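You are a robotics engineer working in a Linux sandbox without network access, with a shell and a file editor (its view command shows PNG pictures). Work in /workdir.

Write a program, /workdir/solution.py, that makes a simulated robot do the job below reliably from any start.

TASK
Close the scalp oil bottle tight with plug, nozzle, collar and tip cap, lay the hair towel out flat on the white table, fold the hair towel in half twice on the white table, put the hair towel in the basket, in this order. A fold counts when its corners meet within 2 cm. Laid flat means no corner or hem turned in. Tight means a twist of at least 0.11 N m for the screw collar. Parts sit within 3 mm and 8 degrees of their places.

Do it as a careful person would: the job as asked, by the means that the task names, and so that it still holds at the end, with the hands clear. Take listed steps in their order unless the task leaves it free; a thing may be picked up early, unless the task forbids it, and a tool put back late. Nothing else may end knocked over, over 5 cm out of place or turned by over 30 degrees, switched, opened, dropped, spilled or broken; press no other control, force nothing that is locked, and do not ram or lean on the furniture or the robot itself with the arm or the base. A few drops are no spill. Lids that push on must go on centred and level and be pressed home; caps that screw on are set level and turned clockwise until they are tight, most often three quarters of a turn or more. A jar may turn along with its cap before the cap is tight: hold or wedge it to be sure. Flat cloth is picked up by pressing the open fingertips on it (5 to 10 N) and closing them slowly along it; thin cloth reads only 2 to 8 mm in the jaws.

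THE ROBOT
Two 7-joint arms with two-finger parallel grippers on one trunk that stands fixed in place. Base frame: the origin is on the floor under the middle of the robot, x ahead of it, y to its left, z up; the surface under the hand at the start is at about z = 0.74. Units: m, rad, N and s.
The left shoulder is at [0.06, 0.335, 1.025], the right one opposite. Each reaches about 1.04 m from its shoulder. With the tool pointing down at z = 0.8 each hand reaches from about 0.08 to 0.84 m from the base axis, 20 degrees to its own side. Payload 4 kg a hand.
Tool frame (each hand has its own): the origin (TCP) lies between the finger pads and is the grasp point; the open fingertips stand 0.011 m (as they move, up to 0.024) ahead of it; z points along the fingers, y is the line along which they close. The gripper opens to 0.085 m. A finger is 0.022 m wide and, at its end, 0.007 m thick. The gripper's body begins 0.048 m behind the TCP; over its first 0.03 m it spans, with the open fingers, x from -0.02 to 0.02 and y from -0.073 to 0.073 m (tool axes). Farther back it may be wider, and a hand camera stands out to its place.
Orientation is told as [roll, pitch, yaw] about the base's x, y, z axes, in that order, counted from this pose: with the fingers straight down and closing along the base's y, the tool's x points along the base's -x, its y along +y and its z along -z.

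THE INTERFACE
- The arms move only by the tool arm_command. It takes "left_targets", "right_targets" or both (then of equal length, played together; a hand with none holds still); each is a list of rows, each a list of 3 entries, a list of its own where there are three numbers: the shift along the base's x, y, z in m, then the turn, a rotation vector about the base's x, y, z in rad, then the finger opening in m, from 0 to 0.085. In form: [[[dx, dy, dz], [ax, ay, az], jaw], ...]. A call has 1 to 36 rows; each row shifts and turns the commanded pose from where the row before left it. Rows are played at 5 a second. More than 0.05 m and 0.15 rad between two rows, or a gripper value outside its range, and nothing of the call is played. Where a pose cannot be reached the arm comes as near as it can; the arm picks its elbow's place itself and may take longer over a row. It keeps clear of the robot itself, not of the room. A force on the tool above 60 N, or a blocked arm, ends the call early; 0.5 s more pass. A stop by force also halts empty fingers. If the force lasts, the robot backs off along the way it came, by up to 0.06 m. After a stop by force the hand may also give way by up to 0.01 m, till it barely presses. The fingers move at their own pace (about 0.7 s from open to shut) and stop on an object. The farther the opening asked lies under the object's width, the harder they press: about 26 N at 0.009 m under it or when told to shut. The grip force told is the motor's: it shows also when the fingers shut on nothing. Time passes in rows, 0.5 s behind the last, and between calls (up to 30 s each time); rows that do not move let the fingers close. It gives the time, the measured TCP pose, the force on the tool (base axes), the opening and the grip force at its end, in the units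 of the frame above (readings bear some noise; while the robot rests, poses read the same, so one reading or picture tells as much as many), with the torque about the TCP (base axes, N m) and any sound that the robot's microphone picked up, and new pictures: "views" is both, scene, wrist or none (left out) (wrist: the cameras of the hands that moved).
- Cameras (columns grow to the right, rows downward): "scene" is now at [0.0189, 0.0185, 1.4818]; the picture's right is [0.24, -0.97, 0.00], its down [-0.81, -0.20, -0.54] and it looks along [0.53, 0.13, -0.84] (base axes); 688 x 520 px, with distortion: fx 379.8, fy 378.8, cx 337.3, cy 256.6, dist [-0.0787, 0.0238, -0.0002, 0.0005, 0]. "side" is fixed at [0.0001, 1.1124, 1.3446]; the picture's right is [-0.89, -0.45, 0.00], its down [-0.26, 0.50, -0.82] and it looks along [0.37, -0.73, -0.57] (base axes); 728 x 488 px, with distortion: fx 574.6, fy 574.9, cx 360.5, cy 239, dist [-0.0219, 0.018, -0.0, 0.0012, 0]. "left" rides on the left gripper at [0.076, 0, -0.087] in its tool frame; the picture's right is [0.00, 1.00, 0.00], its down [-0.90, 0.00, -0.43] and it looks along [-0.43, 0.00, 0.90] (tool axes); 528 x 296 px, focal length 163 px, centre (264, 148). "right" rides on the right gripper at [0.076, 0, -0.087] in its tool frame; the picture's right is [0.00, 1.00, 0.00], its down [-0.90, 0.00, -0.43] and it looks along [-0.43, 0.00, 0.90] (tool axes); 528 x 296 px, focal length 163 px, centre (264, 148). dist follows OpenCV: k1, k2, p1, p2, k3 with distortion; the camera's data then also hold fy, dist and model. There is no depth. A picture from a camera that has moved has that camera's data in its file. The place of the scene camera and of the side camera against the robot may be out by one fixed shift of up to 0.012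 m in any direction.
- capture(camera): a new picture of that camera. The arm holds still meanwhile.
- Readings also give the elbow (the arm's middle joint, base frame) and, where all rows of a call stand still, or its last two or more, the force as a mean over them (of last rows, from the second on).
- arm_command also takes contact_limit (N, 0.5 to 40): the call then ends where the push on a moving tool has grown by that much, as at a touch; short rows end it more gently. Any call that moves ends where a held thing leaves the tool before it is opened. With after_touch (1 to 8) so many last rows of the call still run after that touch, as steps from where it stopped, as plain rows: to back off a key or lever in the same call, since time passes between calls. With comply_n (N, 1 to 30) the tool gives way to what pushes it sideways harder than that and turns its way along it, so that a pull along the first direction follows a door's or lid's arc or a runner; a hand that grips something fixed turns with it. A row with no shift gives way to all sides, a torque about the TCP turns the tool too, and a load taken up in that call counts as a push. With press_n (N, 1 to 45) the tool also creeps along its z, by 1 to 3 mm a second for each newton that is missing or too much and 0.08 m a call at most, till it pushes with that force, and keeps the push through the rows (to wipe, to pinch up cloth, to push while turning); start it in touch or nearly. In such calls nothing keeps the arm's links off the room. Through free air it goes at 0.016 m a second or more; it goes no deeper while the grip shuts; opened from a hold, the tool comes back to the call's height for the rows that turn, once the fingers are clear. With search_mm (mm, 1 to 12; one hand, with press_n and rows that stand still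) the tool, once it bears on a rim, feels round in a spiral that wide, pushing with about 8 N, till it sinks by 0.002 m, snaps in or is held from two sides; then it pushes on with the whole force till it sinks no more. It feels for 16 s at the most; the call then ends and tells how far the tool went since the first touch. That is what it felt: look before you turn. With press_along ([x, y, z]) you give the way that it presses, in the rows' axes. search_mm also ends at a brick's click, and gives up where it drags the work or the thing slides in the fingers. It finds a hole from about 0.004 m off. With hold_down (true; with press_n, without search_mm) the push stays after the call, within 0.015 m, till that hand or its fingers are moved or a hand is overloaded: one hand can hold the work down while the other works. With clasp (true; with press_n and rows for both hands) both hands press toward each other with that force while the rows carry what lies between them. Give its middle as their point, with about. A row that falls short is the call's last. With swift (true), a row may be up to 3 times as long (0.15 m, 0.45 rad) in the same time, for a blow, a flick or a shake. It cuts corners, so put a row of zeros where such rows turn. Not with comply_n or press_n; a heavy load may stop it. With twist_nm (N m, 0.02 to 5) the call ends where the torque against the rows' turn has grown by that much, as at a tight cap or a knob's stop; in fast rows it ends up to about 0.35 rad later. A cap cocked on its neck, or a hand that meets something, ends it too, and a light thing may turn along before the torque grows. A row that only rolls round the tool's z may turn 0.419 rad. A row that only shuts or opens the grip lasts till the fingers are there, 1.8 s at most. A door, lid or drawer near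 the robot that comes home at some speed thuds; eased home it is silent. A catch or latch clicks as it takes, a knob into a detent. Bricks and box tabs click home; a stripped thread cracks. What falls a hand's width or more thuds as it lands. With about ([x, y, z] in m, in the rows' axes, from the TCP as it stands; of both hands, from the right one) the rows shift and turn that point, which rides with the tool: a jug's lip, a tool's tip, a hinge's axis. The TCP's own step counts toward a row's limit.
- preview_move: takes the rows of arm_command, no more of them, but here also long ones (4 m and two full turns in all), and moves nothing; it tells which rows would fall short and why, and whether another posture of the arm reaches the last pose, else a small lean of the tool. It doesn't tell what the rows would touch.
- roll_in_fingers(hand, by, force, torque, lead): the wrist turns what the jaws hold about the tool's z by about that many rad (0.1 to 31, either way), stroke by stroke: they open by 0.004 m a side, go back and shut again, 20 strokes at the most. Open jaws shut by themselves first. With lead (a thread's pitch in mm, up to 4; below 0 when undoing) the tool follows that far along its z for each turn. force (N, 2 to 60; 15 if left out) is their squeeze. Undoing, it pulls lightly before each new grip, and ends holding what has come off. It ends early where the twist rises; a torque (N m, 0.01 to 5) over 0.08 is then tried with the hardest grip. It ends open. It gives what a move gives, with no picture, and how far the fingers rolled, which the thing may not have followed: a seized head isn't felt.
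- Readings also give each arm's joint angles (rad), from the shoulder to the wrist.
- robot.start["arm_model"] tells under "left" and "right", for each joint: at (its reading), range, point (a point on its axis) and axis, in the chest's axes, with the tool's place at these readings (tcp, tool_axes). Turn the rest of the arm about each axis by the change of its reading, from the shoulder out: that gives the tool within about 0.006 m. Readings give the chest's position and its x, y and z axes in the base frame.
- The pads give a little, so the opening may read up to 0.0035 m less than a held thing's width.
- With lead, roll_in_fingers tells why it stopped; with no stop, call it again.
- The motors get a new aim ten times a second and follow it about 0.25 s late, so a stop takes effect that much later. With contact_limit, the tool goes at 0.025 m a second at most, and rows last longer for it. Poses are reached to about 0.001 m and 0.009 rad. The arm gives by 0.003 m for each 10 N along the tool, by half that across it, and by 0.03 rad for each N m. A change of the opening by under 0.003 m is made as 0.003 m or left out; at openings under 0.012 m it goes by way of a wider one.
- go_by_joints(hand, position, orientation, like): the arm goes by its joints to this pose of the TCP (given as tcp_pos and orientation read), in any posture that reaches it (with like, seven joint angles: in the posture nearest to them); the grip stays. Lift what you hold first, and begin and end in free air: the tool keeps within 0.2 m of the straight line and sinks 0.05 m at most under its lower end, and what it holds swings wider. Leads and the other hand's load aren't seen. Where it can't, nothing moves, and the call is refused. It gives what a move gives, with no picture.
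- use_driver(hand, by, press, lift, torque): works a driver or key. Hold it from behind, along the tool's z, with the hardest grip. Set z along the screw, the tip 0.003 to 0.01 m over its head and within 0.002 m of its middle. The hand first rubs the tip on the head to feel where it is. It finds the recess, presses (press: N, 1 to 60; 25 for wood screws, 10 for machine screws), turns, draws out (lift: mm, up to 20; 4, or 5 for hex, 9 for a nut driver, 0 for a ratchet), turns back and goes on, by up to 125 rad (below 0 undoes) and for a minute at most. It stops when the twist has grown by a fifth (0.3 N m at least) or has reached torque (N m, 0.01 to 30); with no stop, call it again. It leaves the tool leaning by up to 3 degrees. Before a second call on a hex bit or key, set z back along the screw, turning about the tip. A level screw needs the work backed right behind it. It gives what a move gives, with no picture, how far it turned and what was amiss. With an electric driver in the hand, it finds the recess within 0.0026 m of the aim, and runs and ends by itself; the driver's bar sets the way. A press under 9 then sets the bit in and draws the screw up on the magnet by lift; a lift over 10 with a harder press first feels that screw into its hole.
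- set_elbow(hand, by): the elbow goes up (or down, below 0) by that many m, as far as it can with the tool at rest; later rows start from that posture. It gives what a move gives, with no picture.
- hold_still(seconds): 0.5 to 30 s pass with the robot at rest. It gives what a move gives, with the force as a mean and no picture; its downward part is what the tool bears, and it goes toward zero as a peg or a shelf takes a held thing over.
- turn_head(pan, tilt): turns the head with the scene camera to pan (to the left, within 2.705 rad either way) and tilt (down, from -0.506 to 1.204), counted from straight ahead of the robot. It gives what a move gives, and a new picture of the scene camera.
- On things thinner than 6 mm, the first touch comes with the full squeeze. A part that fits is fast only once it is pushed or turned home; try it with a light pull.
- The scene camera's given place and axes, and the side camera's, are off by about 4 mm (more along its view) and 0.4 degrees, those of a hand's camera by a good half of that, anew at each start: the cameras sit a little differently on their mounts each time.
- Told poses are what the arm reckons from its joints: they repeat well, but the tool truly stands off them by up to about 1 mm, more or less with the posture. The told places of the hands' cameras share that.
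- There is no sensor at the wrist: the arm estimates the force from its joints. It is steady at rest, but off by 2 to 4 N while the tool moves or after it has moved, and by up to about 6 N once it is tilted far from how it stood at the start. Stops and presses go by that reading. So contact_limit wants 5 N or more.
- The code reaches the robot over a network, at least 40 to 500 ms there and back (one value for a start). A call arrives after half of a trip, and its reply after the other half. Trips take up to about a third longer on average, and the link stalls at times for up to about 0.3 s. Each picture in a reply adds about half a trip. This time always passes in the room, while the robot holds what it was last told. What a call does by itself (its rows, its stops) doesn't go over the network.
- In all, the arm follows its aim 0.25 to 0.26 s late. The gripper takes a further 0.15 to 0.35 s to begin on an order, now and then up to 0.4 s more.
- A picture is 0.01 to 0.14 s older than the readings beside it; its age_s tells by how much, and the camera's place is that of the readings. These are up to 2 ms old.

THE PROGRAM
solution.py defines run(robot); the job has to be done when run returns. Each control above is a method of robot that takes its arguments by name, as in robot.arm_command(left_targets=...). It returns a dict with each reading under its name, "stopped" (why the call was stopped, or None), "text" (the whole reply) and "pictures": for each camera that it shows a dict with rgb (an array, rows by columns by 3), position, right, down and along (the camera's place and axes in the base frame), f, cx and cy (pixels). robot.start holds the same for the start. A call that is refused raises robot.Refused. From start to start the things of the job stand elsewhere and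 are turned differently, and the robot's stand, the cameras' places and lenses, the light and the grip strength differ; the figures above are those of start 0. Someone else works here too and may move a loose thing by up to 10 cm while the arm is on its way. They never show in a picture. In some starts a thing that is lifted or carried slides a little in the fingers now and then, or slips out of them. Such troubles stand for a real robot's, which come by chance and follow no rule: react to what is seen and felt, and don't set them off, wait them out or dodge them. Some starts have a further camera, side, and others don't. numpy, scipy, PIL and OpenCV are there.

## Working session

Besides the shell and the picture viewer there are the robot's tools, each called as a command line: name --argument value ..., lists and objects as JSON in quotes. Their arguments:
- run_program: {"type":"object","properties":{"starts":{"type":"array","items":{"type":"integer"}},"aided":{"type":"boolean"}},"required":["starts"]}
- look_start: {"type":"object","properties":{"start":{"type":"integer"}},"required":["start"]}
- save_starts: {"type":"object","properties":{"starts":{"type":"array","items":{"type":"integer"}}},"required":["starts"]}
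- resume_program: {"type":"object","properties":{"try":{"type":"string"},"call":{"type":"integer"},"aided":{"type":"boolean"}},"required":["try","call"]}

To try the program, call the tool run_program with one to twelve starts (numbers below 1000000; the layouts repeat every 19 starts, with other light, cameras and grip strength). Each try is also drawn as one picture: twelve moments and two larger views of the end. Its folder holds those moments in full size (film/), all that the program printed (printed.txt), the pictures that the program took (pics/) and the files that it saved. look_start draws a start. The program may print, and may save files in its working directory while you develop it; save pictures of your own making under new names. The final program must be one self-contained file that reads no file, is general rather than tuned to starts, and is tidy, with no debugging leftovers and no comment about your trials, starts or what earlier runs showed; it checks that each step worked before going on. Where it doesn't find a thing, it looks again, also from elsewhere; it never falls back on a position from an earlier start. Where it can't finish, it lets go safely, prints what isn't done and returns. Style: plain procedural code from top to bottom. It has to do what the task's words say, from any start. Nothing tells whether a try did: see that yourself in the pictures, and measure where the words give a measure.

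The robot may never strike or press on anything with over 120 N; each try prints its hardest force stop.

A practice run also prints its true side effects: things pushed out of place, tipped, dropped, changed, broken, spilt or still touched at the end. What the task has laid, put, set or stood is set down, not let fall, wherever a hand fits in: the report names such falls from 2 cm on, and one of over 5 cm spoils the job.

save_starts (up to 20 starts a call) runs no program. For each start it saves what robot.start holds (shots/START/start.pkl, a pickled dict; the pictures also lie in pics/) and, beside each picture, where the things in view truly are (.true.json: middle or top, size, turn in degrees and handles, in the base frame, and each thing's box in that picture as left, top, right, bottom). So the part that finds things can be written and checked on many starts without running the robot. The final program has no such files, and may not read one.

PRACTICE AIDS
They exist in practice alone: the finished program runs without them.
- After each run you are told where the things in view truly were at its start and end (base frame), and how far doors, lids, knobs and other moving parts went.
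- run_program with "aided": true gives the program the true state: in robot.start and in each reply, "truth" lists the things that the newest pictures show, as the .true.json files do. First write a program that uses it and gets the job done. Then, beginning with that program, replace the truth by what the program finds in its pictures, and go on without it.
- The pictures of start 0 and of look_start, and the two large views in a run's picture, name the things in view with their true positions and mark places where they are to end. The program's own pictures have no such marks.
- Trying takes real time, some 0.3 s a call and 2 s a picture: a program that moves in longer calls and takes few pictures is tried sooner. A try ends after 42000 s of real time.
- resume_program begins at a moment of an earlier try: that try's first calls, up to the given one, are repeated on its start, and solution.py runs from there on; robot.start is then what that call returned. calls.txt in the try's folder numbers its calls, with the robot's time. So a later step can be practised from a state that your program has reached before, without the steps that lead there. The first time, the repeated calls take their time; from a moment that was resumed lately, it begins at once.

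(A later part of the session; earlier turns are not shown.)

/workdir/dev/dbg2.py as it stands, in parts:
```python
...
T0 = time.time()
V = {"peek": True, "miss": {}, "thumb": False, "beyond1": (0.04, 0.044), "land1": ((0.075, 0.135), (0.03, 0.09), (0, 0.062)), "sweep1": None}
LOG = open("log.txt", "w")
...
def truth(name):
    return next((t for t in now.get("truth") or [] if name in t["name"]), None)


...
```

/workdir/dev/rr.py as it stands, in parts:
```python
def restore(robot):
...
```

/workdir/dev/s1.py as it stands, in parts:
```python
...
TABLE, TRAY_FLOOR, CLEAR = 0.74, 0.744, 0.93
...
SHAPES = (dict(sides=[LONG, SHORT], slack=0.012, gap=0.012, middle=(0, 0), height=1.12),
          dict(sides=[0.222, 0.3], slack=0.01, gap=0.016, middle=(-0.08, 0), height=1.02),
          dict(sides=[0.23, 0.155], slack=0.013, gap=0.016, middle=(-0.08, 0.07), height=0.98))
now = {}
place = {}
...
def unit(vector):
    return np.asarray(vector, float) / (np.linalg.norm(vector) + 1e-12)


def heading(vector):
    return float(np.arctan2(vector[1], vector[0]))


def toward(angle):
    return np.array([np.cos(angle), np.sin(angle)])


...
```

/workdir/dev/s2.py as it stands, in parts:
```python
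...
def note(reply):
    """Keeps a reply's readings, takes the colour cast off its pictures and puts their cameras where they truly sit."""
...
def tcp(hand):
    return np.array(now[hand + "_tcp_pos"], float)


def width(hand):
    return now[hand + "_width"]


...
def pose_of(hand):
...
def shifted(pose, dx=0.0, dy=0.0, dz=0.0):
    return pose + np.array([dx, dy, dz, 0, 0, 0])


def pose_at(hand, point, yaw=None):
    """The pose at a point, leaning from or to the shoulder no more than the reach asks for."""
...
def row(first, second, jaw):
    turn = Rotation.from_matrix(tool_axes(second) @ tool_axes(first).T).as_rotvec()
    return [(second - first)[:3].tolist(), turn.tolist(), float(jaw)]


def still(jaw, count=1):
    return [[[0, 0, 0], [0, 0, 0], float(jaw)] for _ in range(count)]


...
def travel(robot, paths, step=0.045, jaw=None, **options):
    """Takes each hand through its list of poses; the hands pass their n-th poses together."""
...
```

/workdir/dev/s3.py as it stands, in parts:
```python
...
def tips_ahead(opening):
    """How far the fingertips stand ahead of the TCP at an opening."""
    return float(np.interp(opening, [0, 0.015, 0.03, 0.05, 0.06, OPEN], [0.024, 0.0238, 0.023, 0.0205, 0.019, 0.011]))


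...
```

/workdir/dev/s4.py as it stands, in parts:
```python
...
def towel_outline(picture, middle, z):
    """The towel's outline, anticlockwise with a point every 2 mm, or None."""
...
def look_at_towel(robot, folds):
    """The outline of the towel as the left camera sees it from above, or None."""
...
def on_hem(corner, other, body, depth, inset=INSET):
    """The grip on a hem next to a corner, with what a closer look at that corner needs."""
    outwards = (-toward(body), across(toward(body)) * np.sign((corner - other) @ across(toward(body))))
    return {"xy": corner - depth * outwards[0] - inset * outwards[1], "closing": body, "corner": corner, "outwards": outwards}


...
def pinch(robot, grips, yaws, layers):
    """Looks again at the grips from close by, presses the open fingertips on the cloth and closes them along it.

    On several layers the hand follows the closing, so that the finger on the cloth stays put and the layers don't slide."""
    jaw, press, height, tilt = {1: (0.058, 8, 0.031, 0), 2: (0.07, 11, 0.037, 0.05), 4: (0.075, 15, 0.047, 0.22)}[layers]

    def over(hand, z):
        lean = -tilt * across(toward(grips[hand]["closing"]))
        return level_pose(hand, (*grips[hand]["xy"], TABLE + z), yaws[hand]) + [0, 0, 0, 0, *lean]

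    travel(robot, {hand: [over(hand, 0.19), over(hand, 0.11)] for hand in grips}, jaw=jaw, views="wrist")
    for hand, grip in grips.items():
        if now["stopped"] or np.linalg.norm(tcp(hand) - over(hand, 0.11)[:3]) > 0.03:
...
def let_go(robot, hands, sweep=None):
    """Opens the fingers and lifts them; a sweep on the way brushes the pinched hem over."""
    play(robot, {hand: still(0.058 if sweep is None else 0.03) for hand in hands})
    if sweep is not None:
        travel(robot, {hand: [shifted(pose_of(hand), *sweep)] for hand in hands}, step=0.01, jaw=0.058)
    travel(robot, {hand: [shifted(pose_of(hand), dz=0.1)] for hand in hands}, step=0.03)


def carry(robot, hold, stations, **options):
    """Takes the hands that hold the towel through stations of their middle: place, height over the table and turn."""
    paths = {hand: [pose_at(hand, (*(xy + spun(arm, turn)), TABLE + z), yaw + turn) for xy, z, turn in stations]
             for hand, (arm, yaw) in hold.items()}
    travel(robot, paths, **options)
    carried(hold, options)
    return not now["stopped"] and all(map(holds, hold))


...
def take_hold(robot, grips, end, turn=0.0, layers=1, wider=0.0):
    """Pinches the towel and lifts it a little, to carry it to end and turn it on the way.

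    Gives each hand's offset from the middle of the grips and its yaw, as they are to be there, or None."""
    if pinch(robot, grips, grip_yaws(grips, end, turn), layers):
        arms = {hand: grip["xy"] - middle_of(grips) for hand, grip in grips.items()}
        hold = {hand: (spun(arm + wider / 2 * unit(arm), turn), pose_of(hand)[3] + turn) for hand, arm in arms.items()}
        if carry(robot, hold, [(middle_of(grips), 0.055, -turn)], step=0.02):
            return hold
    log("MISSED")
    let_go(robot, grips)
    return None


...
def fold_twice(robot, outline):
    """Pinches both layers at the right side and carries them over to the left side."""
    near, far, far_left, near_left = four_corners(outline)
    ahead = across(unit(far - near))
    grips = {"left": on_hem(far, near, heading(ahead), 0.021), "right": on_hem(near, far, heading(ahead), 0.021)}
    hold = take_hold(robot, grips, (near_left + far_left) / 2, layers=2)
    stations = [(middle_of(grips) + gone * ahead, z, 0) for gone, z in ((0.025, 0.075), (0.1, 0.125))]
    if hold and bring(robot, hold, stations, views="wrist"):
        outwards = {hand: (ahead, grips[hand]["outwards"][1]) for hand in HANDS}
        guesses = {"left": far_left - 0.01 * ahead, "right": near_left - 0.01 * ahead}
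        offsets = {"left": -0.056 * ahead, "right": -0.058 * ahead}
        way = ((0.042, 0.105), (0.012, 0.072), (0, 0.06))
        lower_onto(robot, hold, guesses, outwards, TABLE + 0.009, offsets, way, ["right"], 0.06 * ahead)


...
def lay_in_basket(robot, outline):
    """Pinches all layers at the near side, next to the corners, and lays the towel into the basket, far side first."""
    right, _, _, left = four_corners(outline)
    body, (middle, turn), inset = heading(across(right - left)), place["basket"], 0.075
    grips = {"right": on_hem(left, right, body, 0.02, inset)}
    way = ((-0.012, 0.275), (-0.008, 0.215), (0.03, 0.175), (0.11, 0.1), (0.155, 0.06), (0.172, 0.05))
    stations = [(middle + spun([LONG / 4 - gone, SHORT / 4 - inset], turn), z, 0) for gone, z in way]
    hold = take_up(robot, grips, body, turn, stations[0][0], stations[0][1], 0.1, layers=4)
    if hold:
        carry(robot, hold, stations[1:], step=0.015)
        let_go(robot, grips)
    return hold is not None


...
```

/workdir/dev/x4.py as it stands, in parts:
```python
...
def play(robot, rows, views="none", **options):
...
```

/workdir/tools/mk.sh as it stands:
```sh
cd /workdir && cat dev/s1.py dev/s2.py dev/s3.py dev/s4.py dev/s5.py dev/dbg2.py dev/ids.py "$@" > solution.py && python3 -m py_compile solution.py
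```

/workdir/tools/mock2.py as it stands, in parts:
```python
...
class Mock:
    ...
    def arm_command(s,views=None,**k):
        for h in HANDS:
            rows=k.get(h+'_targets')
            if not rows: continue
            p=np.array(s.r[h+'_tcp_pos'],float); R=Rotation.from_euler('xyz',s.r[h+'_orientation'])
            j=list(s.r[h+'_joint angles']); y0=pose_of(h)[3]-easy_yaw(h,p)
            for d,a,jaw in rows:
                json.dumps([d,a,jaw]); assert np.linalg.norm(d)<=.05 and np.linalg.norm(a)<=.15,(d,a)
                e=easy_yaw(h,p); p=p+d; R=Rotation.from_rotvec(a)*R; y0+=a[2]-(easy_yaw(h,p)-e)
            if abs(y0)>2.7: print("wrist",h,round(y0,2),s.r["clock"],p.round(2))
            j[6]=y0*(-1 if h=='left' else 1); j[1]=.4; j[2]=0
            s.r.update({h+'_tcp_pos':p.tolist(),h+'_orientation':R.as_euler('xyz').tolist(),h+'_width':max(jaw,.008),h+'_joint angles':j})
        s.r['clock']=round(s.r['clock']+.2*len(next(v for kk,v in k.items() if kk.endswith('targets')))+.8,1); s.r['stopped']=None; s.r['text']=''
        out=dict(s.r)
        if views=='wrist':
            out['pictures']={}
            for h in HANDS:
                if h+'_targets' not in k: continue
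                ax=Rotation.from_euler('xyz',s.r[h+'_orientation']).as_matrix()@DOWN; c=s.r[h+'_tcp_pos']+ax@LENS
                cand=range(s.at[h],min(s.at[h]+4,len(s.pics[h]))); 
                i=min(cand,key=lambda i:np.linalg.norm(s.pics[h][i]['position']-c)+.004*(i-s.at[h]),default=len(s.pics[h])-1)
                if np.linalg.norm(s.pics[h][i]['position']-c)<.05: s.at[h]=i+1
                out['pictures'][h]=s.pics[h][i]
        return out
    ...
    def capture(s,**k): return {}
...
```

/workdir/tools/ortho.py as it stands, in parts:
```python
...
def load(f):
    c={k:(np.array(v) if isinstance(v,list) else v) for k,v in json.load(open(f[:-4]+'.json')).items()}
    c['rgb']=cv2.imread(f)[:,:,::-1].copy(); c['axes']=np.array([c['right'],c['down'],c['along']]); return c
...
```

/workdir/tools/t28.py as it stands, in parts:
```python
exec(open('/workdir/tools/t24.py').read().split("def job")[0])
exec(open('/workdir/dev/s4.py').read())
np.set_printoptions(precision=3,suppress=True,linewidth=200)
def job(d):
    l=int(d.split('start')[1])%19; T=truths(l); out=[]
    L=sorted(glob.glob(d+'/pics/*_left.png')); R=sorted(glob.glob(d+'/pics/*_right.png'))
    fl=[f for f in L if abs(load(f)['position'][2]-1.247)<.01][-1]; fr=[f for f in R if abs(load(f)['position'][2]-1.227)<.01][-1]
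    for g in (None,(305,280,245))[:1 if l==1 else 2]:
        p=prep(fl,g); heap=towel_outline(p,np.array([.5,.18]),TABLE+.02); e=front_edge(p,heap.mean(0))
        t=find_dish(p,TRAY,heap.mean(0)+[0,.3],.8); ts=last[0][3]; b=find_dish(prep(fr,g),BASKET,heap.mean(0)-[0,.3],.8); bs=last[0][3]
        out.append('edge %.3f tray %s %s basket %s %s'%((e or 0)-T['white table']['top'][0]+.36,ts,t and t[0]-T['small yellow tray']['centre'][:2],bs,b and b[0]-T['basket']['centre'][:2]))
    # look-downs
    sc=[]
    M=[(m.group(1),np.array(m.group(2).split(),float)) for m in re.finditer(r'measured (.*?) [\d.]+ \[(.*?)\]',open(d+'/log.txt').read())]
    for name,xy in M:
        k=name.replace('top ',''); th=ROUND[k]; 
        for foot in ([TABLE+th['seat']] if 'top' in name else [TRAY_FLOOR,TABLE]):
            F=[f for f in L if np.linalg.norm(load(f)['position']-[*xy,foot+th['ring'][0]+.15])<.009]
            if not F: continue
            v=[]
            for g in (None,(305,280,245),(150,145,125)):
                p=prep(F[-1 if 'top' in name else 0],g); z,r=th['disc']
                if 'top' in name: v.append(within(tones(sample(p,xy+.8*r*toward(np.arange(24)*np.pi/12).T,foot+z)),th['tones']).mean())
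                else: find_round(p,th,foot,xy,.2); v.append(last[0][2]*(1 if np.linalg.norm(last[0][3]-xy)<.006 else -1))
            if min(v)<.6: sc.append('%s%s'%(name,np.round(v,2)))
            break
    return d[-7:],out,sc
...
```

View /workdir/v/a.png

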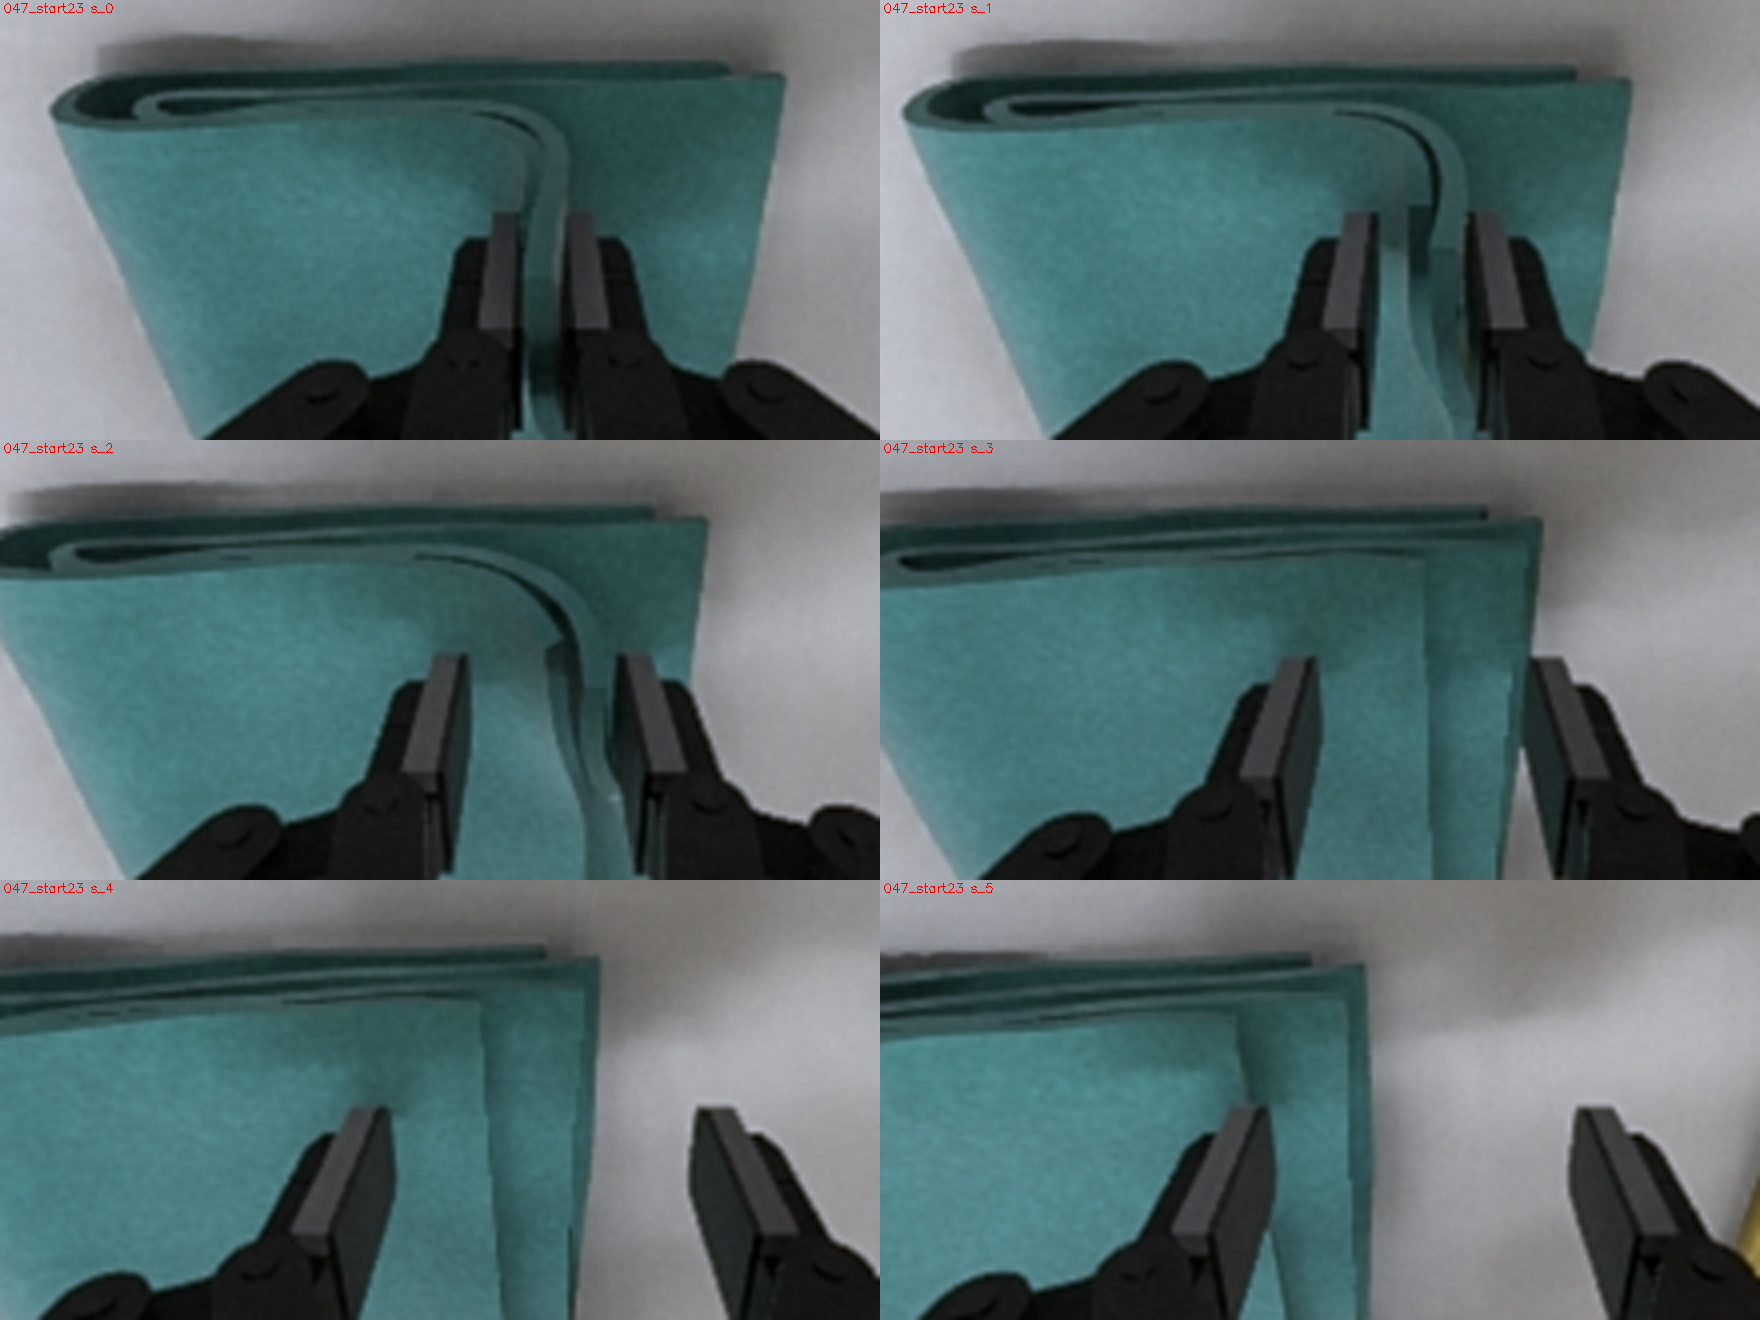

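```bash
cd /workdir; ls runs/047_start23/pics | tail -20; cat > tools/t31.py <<'E'
import sys,json,glob,cv2,numpy as np
from scipy import ndimage
d=sys.argv[1]
fs=sorted(glob.glob(d+'/pics/*_right.png'))[-int(sys.argv[2]):]
x0,y0=float(sys.argv[3]),float(sys.argv[4])
out=[]
for f in fs:
    c=json.load(open(f[:-4]+'.json')); im=cv2.imread(f).astype(float)
    ys=y0+np.arange(-.19,.04,.00025); zs=.74+np.arange(.085,-.005,-.00025)
    P=np.stack(np.broadcast_arrays(x0,ys[None],zs[:,None]),-1)-c['position']
    S=P@np.array([c['right'],c['down'],c['along']]).T
    u=c['cx']+c['f']*S[...,0]/S[...,2]-.5; v=c['cy']+c['f']*S[...,1]/S[...,2]-.5
    o=np.stack([ndimage.map_coordinates(im[...,i],[v,u],order=3) for i in range(3)],-1)
    o=(o*1.5).clip(0,255).astype(np.uint8).copy()
    for k in range(-18,4): cv2.line(o,(int((k*.01+.19)/.00025),o.shape[0]-(12 if k%5 else 30)),(int((k*.01+.19)/.00025),o.shape[0]),(0,0,255),1)
    cv2.putText(o,f[-13:],(3,14),0,.5,(0,0,255),1); out.append(o)
while len(out)%2: out.append(out[0]*0)
cv2.imwrite('v/a.png',np.vstack([np.hstack(out[i:i+2]) for i in range(0,len(out),2)]))
E
python3 tools/t31.py runs/047_start23 7 .372 .336
```

```text
185_right.json
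185_right.png
189_left.json
189_left.png
189_right.json
189_right.png
192_right.json
192_right.png
194_right.json
194_right.png
196_right.json
196_right.png
198_right.json
198_right.png
200_right.json
200_right.png
202_right.json
202_right.png
204_right.json
204_right.png
```

View /workdir/v/a.png

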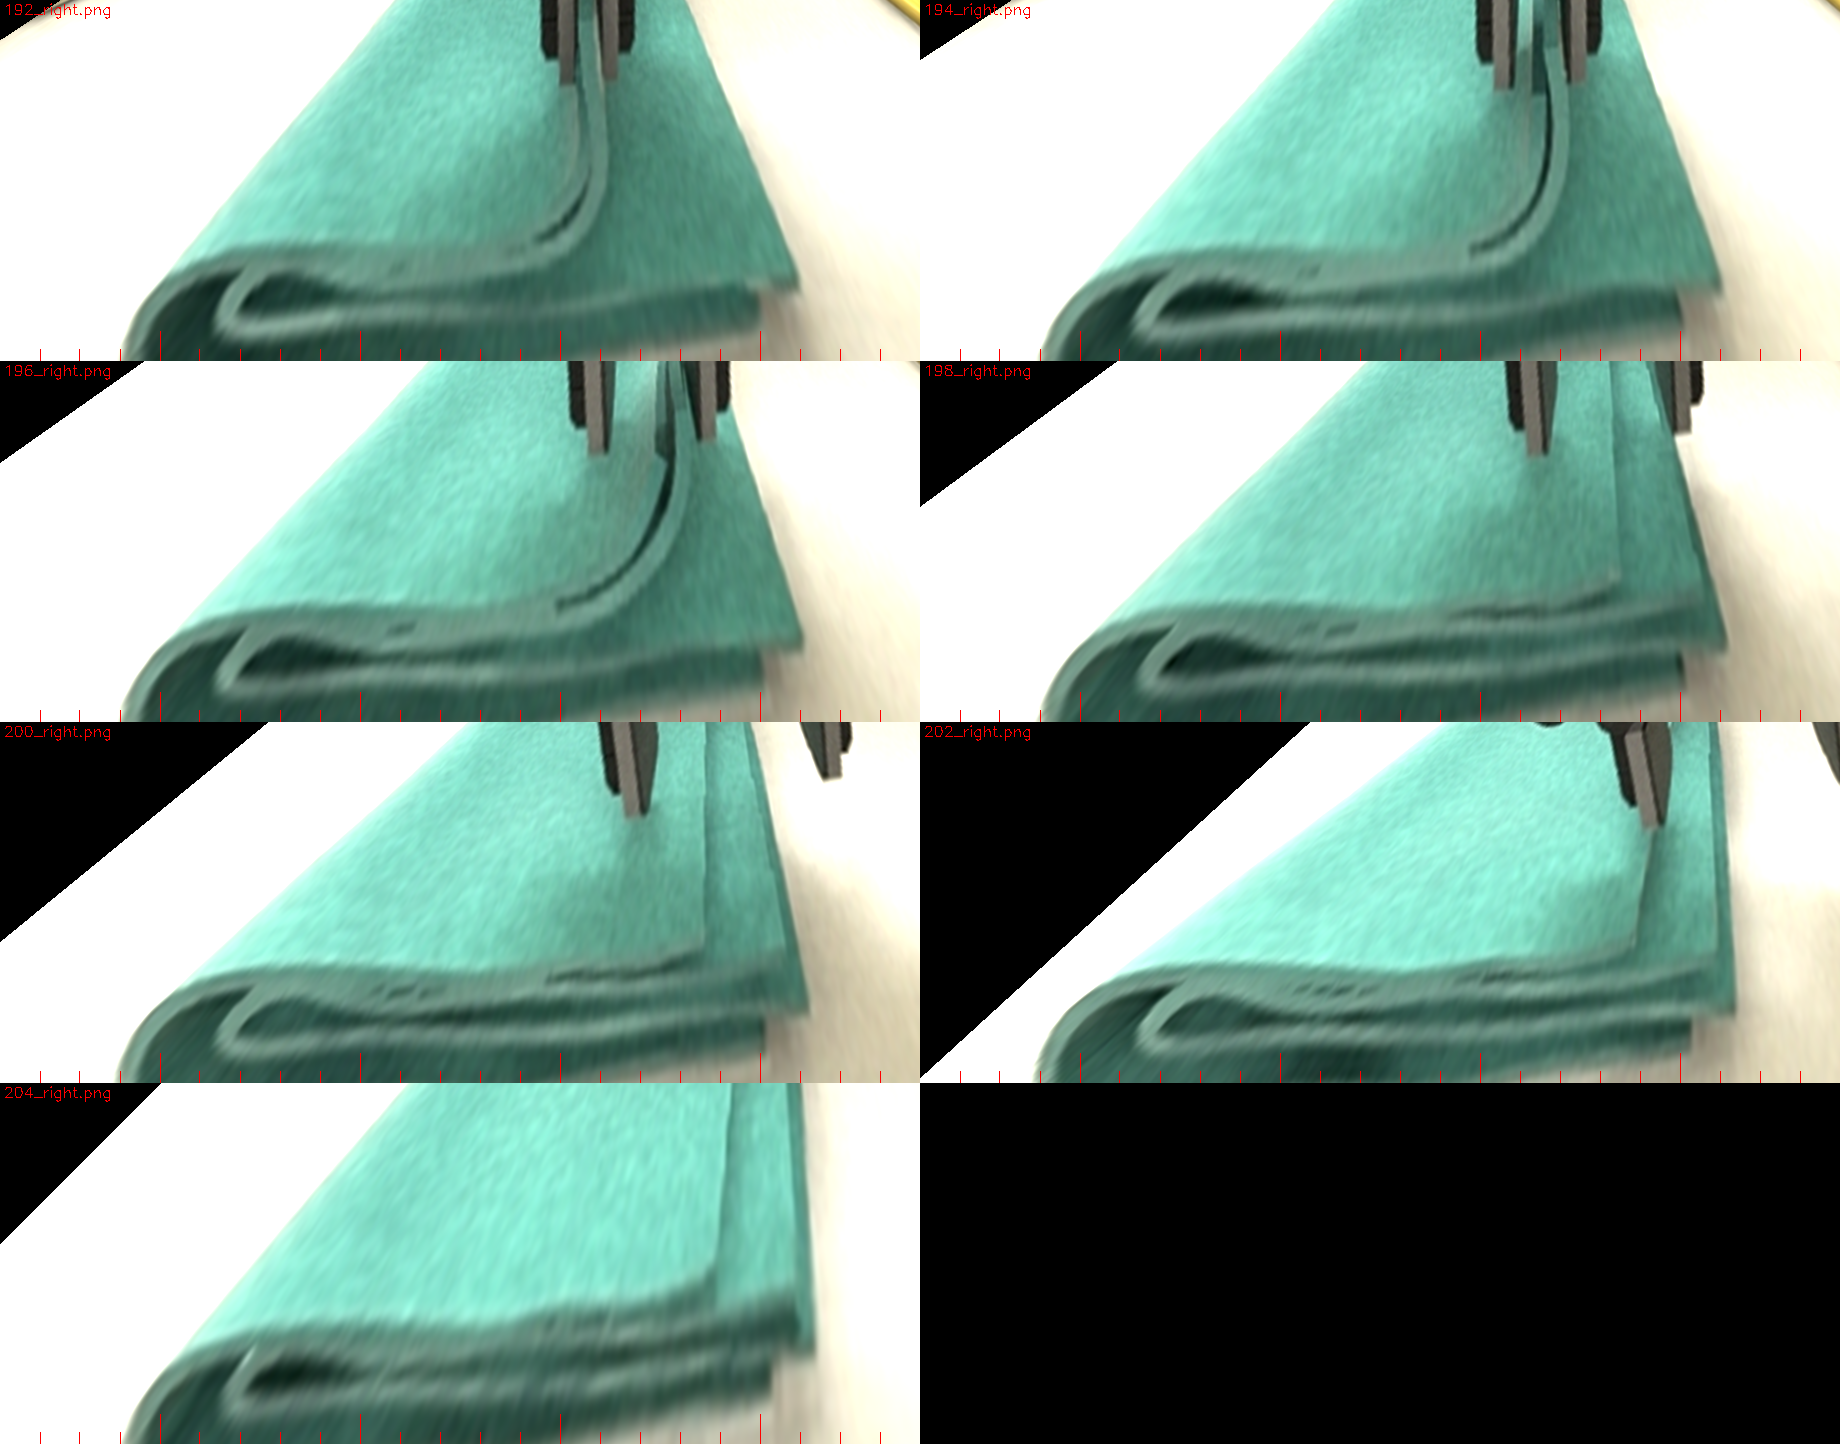

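```bash
cd /workdir
sed -i 's/zs=.74+np.arange(.085,-.005,-.00025)/zs=.74+np.arange(.085,-.025,-.00025)/; s/(o\*1.5)/(o*1.25)/' tools/t31.py; python3 tools/t31.py runs/046_start23 8 .367 .21
```

```text
(no output)
```

View /workdir/v/a.png

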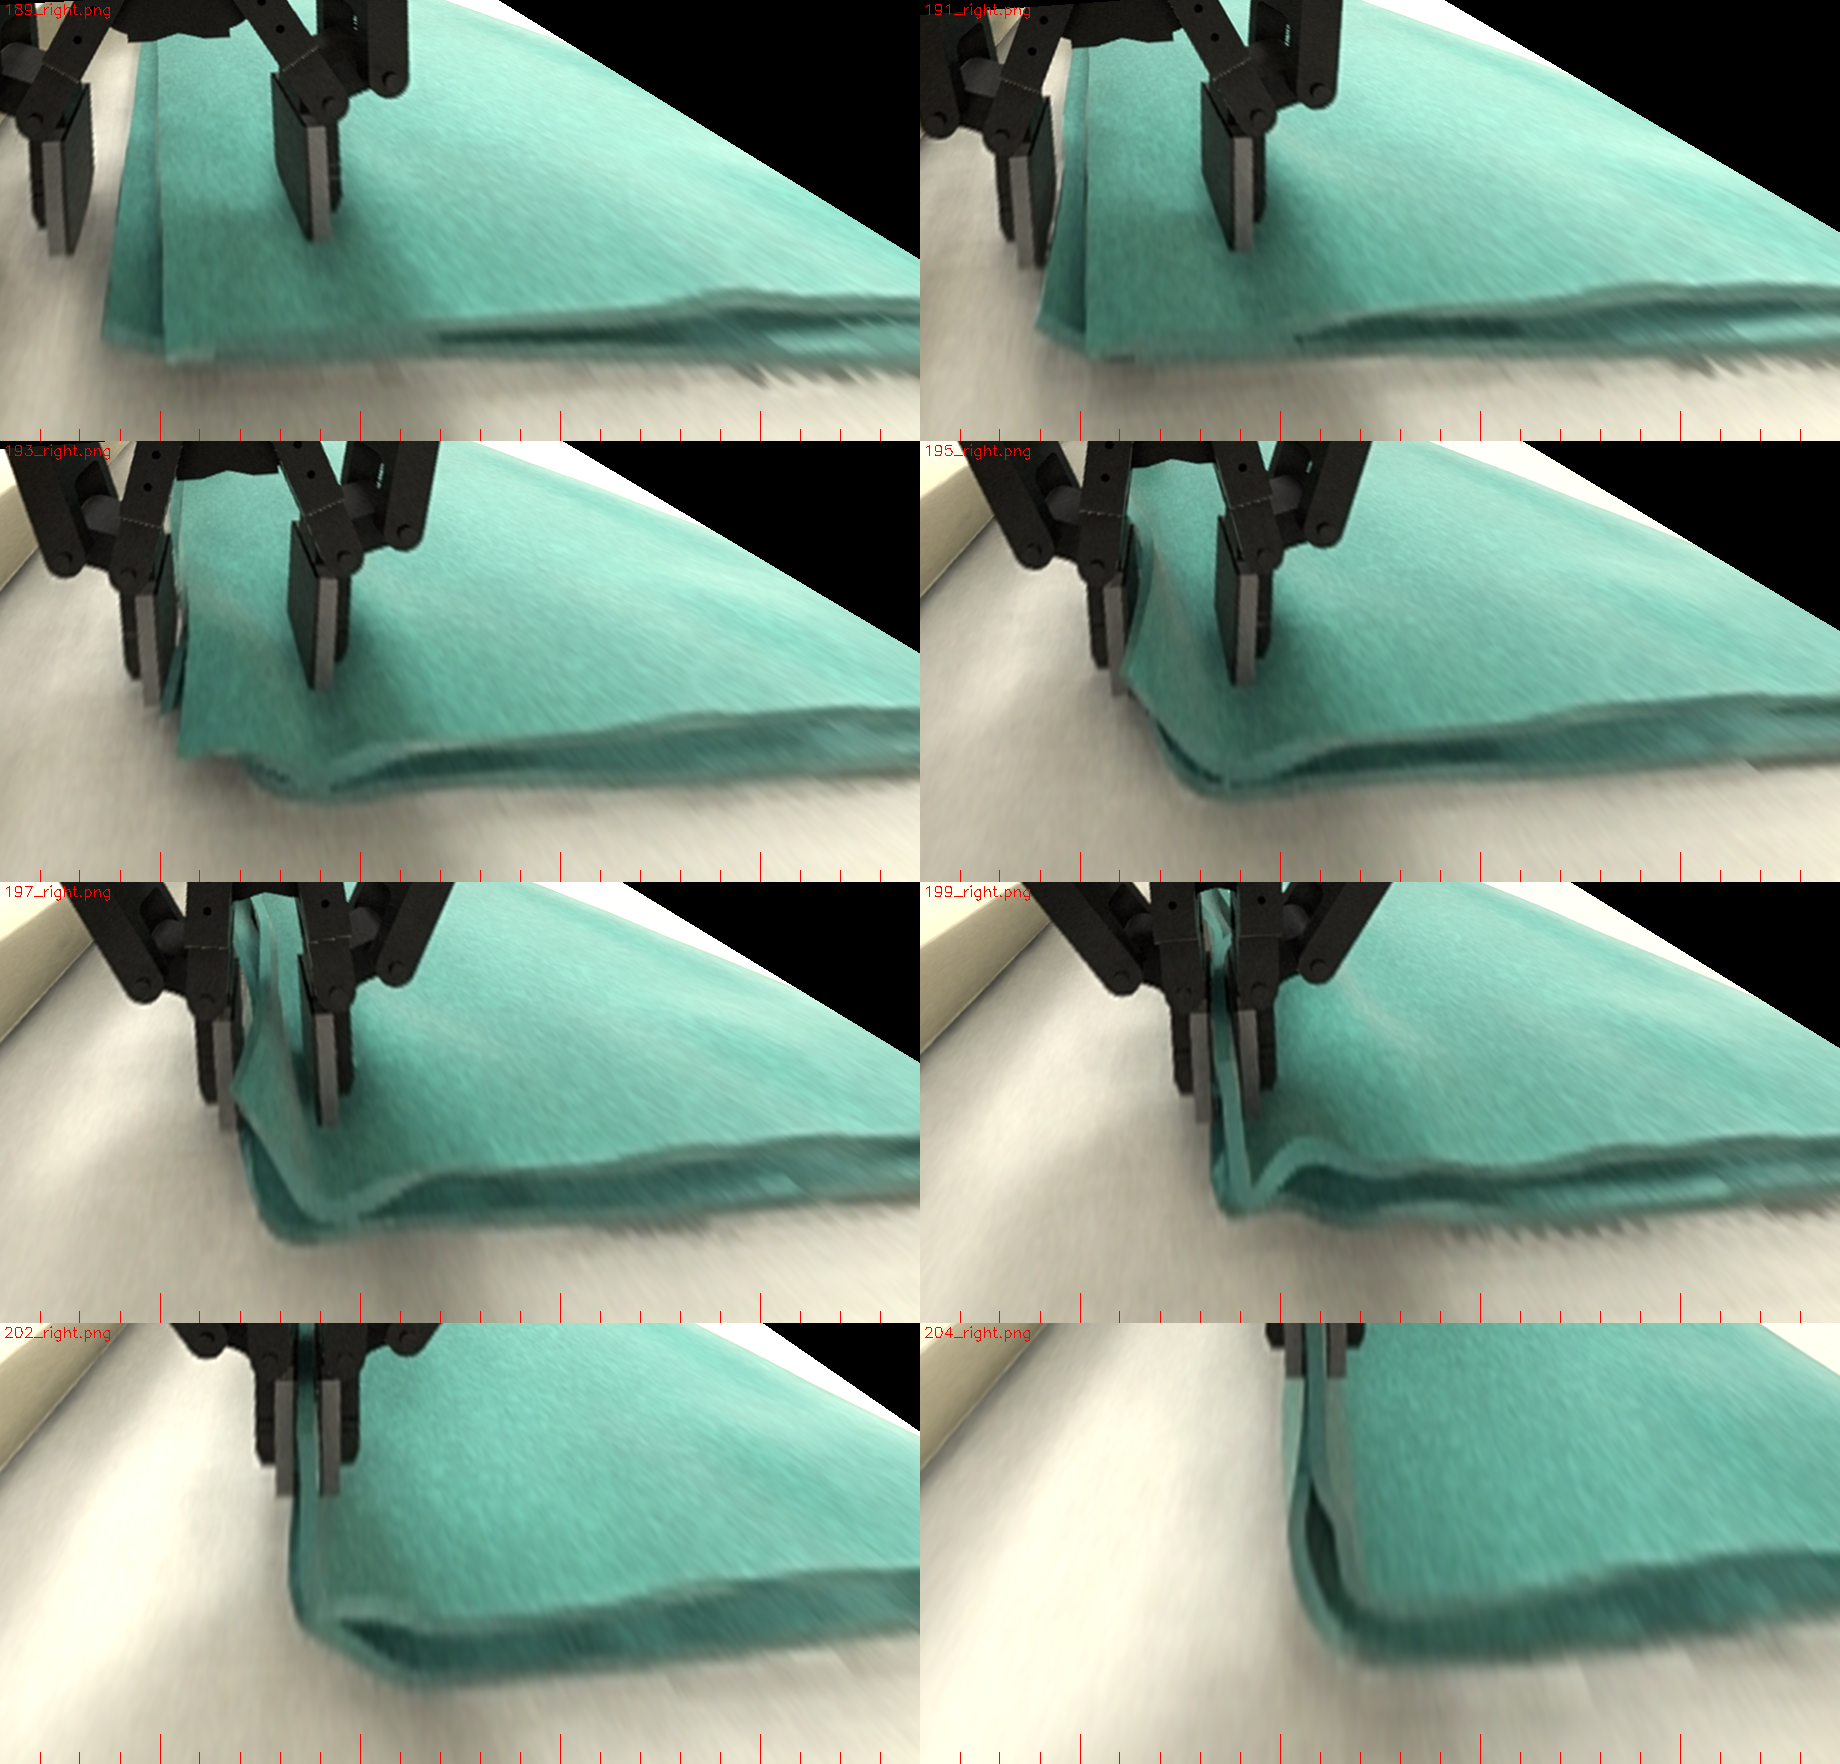

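```bash
cd /workdir; python3 - <<'E'
import re
s=open('dev/s4.py').read()
s=s.replace('2: (0.07, 11, 0.037, 0.05), 4: (0.075, 15, 0.047, 0.22)}','2: V["pinch2"], 4: V["pinch4"]}')
s=s.replace('heading(ahead), 0.021), "right": on_hem(near, far, heading(ahead), 0.021)}','heading(ahead), V["depth2"]), "right": on_hem(near, far, heading(ahead), V["depth2"])}')
s=s.replace('offsets = {"left": -0.056 * ahead, "right": -0.058 * ahead}','offsets = {"left": -V["off2"] * ahead, "right": -V["off2"] * ahead}')
s=s.replace('''        travel(robot, {hand: [shifted(pose_of(hand), *sweep)] for hand in hands}, step=0.01, jaw=0.058)
    travel(robot, {hand: [shifted(pose_of(hand), dz=0.1)] for hand in hands}, step=0.03)''','''        travel(robot, {hand: [pose_at(hand, tcp(hand) + [*sweep, 0], pose_of(hand)[3])] for hand in hands}, step=0.01, jaw=0.058)
    travel(robot, {hand: [pose_at(hand, tcp(hand) + [0, 0, 0.1], pose_of(hand)[3])] for hand in hands}, step=0.03)''')
s=s.replace('["right"], 0.06 * ahead)','["right"], 0.04 * ahead)')
open('dev/s4.py','w').write(s)
s=open('dev/dbg2.py').read()
s=s.replace('"sweep1": None}','"sweep1": None,\n     "pinch2": (0.07, 11, 0.037, 0.05), "pinch4": (0.075, 15, 0.047, 0.22), "depth2": 0.021, "off2": 0.058}')
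open('dev/dbg2.py','w').write(s)
E
cat > dev/x6.py <<'E'


V.update(basket=(0.495, -0.138), order=[2, 1, 0, 3])
_let_go = let_go


def shot(robot, tag):
    note(robot.capture(camera="right"))
    c = np.array(truth("hair towel")["own_corners"])[V["order"]] * 1000
    o = np.array([*c[0, :2], 740])
    c, t, w = c - o, tcp("right") * 1000 - o, width("right") * 1000
    print(tag, "L1", o[:2].round().astype(int).tolist(), (c[1:]).round().astype(int).tolist(), "tcp", t.round().tolist(), "w", width("left"), width("right"))


def let_go(robot, hands, sweep=None):
    shot(robot, "landed")
    _let_go(robot, hands, sweep)
    shot(robot, "done")


def do_job(robot):
    restore(robot)
    print(V["pinch2"], V["depth2"], V["off2"])
    outline = towel_outline(now["pictures"]["left"], place["towel"] + SHAPES[1]["middle"], TABLE + 0.008)
    fold_twice(robot, outline)
    return 4
E
cat > tools/var.sh <<'E'
# var.sh wrapper 'V.update args'
cd /workdir; echo "V.update($2)" > /tmp/var.py; sh tools/mk.sh dev/rr.py $1 /tmp/var.py; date
E
sh tools/var.sh dev/x6.py 'pinch2=(0.06, 11, 0.034, 0.06), depth2=0.014, off2=0.045'
```

```text
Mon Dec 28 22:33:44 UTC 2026
```

resume_program --try "041_start23" --call 153 --aided true

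```text
start 23: the program ran to its end; ended at 486 s after 15 calls; force stops 0; side effects: none; picture: runs/048_start23/film.png
truly, at the start (base frame, m): scalp oil bottle middle [0.518, 0.526, 0.794], turned -94.0 degrees; nozzle middle [0.446, 0.501, 0.763], turned -94.0 degrees; drip plug middle [0.451, 0.559, 0.753], turned -94.0 degrees; screw collar middle [0.385, 0.508, 0.753], turned -94.0 degrees; tip cap middle [0.391, 0.564, 0.752], turned -94.0 degrees; hair towel middle [0.529, 0.214, 0.766], its own corners [[0.596, 0.286, 0.743], [0.527, 0.228, 0.743], [0.398, 0.289, 0.743], [0.573, 0.166, 0.783]], 20% lying open; white table top [0.665, 0.222, 0.74], turned 90.0 degrees; towel basket top [0.495, -0.138, 0.744], turned -90.0 degrees; basket middle [0.495, -0.138, 0.762], turned -90.0 degrees; small yellow tray middle [0.459, 0.53, 0.745], turned -94.0 degrees
truly, at the end (base frame, m): scalp oil bottle middle [0.519, 0.526, 0.794], turned -101.0 degrees; nozzle middle [0.519, 0.526, 0.865], turned -159.0 degrees; screw collar middle [0.519, 0.526, 0.843], turned 129.0 degrees; tip cap middle [0.519, 0.526, 0.883], turned -92.0 degrees; hair towel middle [0.472, 0.271, 0.751], its own corners [[0.363, 0.345, 0.754], [0.363, 0.348, 0.748], [0.362, 0.338, 0.743], [0.366, 0.329, 0.761]], 28% lying open; white table top [0.665, 0.222, 0.74], turned 90.0 degrees; towel basket top [0.495, -0.138, 0.744], turned -90.0 degrees; yellow t-shirt middle [0.722, 0.483, 0.772], its own corners (two of the hem, then the upper outer ends) [[0.801, 0.488, 0.741], [0.729, 0.479, 0.741], [0.673, 0.581, 0.741], [0.777, 0.406, 0.741]], the middle of its top edge [0.638, 0.506, 0.745], 21% lying open; small yellow tray middle [0.458, 0.53, 0.745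], turned -94.0 degrees; leaflet middle [0.924, 0.462, 0.873], turned -90.0 degrees
(0.06, 11, 0.034, 0.06) 0.014 0.045
landed L1 [362, 338] [[1, 10, 8], [2, -32, 53], [7, -35, 53]] tcp [28.0, -34.0, 60.0] w 0.0141 0.0055
done L1 [362, 338] [[1, 10, 8], [1, 7, 14], [4, -9, 21]] tcp [28.0, 6.0, 160.0] w 0.058 0.0583
The job is done.
```

```bash
cd /workdir; sh tools/var.sh dev/x6.py 'pinch2=(0.084, 11, 0.028, 0.04), depth2=0.03, off2=0.072'
```

```text
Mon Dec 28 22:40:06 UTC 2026
```

resume_program --try "041_start23" --call 153 --aided true

```text
start 23: the program ran to its end; ended at 486 s after 15 calls; force stops 0; side effects: none; picture: runs/049_start23/film.png
truly, at the start (base frame, m): scalp oil bottle middle [0.518, 0.526, 0.794], turned -94.0 degrees; nozzle middle [0.446, 0.501, 0.763], turned -94.0 degrees; drip plug middle [0.451, 0.559, 0.753], turned -94.0 degrees; screw collar middle [0.385, 0.508, 0.753], turned -94.0 degrees; tip cap middle [0.391, 0.564, 0.752], turned -94.0 degrees; hair towel middle [0.529, 0.214, 0.766], its own corners [[0.596, 0.286, 0.743], [0.527, 0.228, 0.743], [0.398, 0.289, 0.743], [0.573, 0.166, 0.783]], 20% lying open; white table top [0.665, 0.222, 0.74], turned 90.0 degrees; towel basket top [0.495, -0.138, 0.744], turned -90.0 degrees; basket middle [0.495, -0.138, 0.762], turned -90.0 degrees; small yellow tray middle [0.459, 0.53, 0.745], turned -94.0 degrees
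truly, at the end (base frame, m): scalp oil bottle middle [0.519, 0.526, 0.794], turned -101.0 degrees; nozzle middle [0.519, 0.526, 0.865], turned -159.0 degrees; screw collar middle [0.519, 0.526, 0.843], turned 129.0 degrees; tip cap middle [0.519, 0.526, 0.883], turned -92.0 degrees; hair towel middle [0.477, 0.261, 0.752], its own corners [[0.374, 0.344, 0.753], [0.37, 0.341, 0.748], [0.369, 0.329, 0.743], [0.375, 0.328, 0.76]], 28% lying open; white table top [0.665, 0.222, 0.74], turned 90.0 degrees; towel basket top [0.495, -0.138, 0.744], turned -90.0 degrees; yellow t-shirt middle [0.722, 0.483, 0.772], its own corners (two of the hem, then the upper outer ends) [[0.801, 0.488, 0.741], [0.729, 0.479, 0.741], [0.673, 0.581, 0.741], [0.777, 0.406, 0.741]], the middle of its top edge [0.638, 0.506, 0.745], 21% lying open; small yellow tray middle [0.458, 0.53, 0.745], turned -94.0 degrees; leaflet middle [0.924, 0.462, 0.873], turned -90.0 degrees
(0.084, 11, 0.028, 0.04) 0.03 0.072
landed L1 [369, 329] [[1, 12, 8], [16, -58, 90], [11, -61, 51]] tcp [27.0, -60.0, 60.0] w 0.008 0.008
done L1 [369, 329] [[1, 12, 8], [5, 15, 13], [6, -1, 20]] tcp [27.0, -20.0, 160.0] w 0.058 0.058
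The job is done.
```

```bash
cd /workdir; sh tools/var.sh dev/x6.py 'pinch2=(0.07, 25, 0.031, 0.03), depth2=0.021, off2=0.056'
```

```text
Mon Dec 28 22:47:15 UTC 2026
```

resume_program --try "041_start23" --call 153 --aided true

```text
start 23: the program ran to its end; ended at 487 s after 15 calls; force stops 0; side effects: none; picture: runs/050_start23/film.png
truly, at the start (base frame, m): scalp oil bottle middle [0.518, 0.526, 0.794], turned -94.0 degrees; nozzle middle [0.446, 0.501, 0.763], turned -94.0 degrees; drip plug middle [0.451, 0.559, 0.753], turned -94.0 degrees; screw collar middle [0.385, 0.508, 0.753], turned -94.0 degrees; tip cap middle [0.391, 0.564, 0.752], turned -94.0 degrees; hair towel middle [0.529, 0.214, 0.766], its own corners [[0.596, 0.286, 0.743], [0.527, 0.228, 0.743], [0.398, 0.289, 0.743], [0.573, 0.166, 0.783]], 20% lying open; white table top [0.665, 0.222, 0.74], turned 90.0 degrees; towel basket top [0.495, -0.138, 0.744], turned -90.0 degrees; basket middle [0.495, -0.138, 0.762], turned -90.0 degrees; small yellow tray middle [0.459, 0.53, 0.745], turned -94.0 degrees
truly, at the end (base frame, m): scalp oil bottle middle [0.519, 0.526, 0.794], turned -101.0 degrees; nozzle middle [0.519, 0.526, 0.865], turned -159.0 degrees; screw collar middle [0.519, 0.526, 0.843], turned 129.0 degrees; tip cap middle [0.519, 0.526, 0.883], turned -92.0 degrees; hair towel middle [0.481, 0.266, 0.751], its own corners [[0.377, 0.347, 0.759], [0.376, 0.348, 0.748], [0.375, 0.336, 0.743], [0.374, 0.32, 0.765]], 27% lying open; white table top [0.665, 0.222, 0.74], turned 90.0 degrees; towel basket top [0.495, -0.138, 0.744], turned -90.0 degrees; yellow t-shirt middle [0.722, 0.483, 0.772], its own corners (two of the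 hem, then the upper outer ends) [[0.801, 0.488, 0.741], [0.729, 0.479, 0.741], [0.673, 0.581, 0.741], [0.777, 0.406, 0.741]], the middle of its top edge [0.638, 0.506, 0.745], 21% lying open; small yellow tray middle [0.458, 0.53, 0.745], turned -94.0 degrees; leaflet middle [0.924, 0.462, 0.873], turned -90.0 degrees
(0.07, 25, 0.031, 0.03) 0.021 0.056
landed L1 [375, 336] [[1, 12, 8], [2, -44, 71], [1, -44, 53]] tcp [27.0, -44.0, 60.0] w 0.0087 0.0068
done L1 [375, 336] [[1, 12, 8], [2, 11, 19], [-1, -16, 25]] tcp [28.0, -4.0, 160.0] w 0.058 0.058
The job is done.
```

```bash
cd /workdir
python3 - <<'E'
s=open('/workdir/dev/s4.py').read()
s=s.replace('way = ((0.042, 0.105), (0.012, 0.072), (0, 0.06))','way = V["land2"]')
s=s.replace('way = ((-0.012, 0.275), (-0.008, 0.215), (0.03, 0.175), (0.11, 0.1), (0.155, 0.06), (0.172, 0.05))','way = ((-0.012, 0.275), (-0.008, 0.215), (0.03, 0.175), (0.11, 0.1), *V["land4"])')
s=s.replace('on_hem(left, right, body, 0.02, inset)','on_hem(left, right, body, V["depth4"], inset)')
s=s.replace('''        let_go(robot, grips)
    return hold is not None''','''        let_go(robot, grips, -0.02 * toward(turn))
    return hold is not None''')
old=s[s.index('def let_go'):s.index('def carry')]
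new='''def let_go(robot, hands, sweep=None):
    """Opens the fingers and lifts them. With a sweep the hand follows the opening, so that the finger on the cloth stays put."""
    if sweep is None:
        play(robot, {hand: still(0.058) for hand in hands})
    else:
        gaps = np.arange(max(map(width, hands)) + 0.004, 0.05, 0.004)
        rows = {}
        for hand in hands:
            here = pose_of(hand)
            poses = [here] + [pose_at(hand, here[:3] + [*(unit(sweep) * V["lead"] * i), tips_ahead(gap) - tips_ahead(0)], here[3]) for i, gap in enumerate(gaps)]
            rows[hand] = [row(a, b, gap) for a, b, gap in zip(poses, poses[1:], gaps)]
        play(robot, rows)
    travel(robot, {hand: [pose_at(hand, tcp(hand) + [0, 0, 0.1], pose_of(hand)[3])] for hand in hands}, step=0.03)


'''
s=s.replace(old,new)
open('/workdir/dev/s4.py','w').write(s)
s=open('/workdir/dev/dbg2.py').read()
s=s.replace('"off2": 0.058}','"off2": 0.058,\n     "land2": ((0.042, 0.105), (0.012, 0.072), (0, 0.06)), "land4": ((0.155, 0.06), (0.172, 0.05)), "depth4": 0.02, "lead": 0.002}')
open('/workdir/dev/dbg2.py','w').write(s)
s=open('/workdir/dev/x6.py').read()
s=s.replace('''    fold_twice(robot, outline)
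''','''    fold_twice(robot, outline)
    outline = look_at_towel(robot, 2)
    lay_in_basket(robot, outline)
''')
s=s.replace('''def let_go(''','''_pinch = pinch


def pinch(robot, grips, yaws, layers):
    out = _pinch(robot, grips, yaws, layers)
    shot(robot, "pinched")
    return out


def let_go(''')
open('/workdir/dev/x6.py','w').write(s)
E
sh tools/var.sh dev/x6.py 'pinch2=(0.06, 11, 0.034, 0.06), depth2=0.014, off2=0.024, land2=((0.06,0.1),(0.03,0.07),(0.008,0.052),(0,0.043)), land4=((0.155,0.06),(0.178,0.042))'
```

```text
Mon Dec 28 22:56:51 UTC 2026
```

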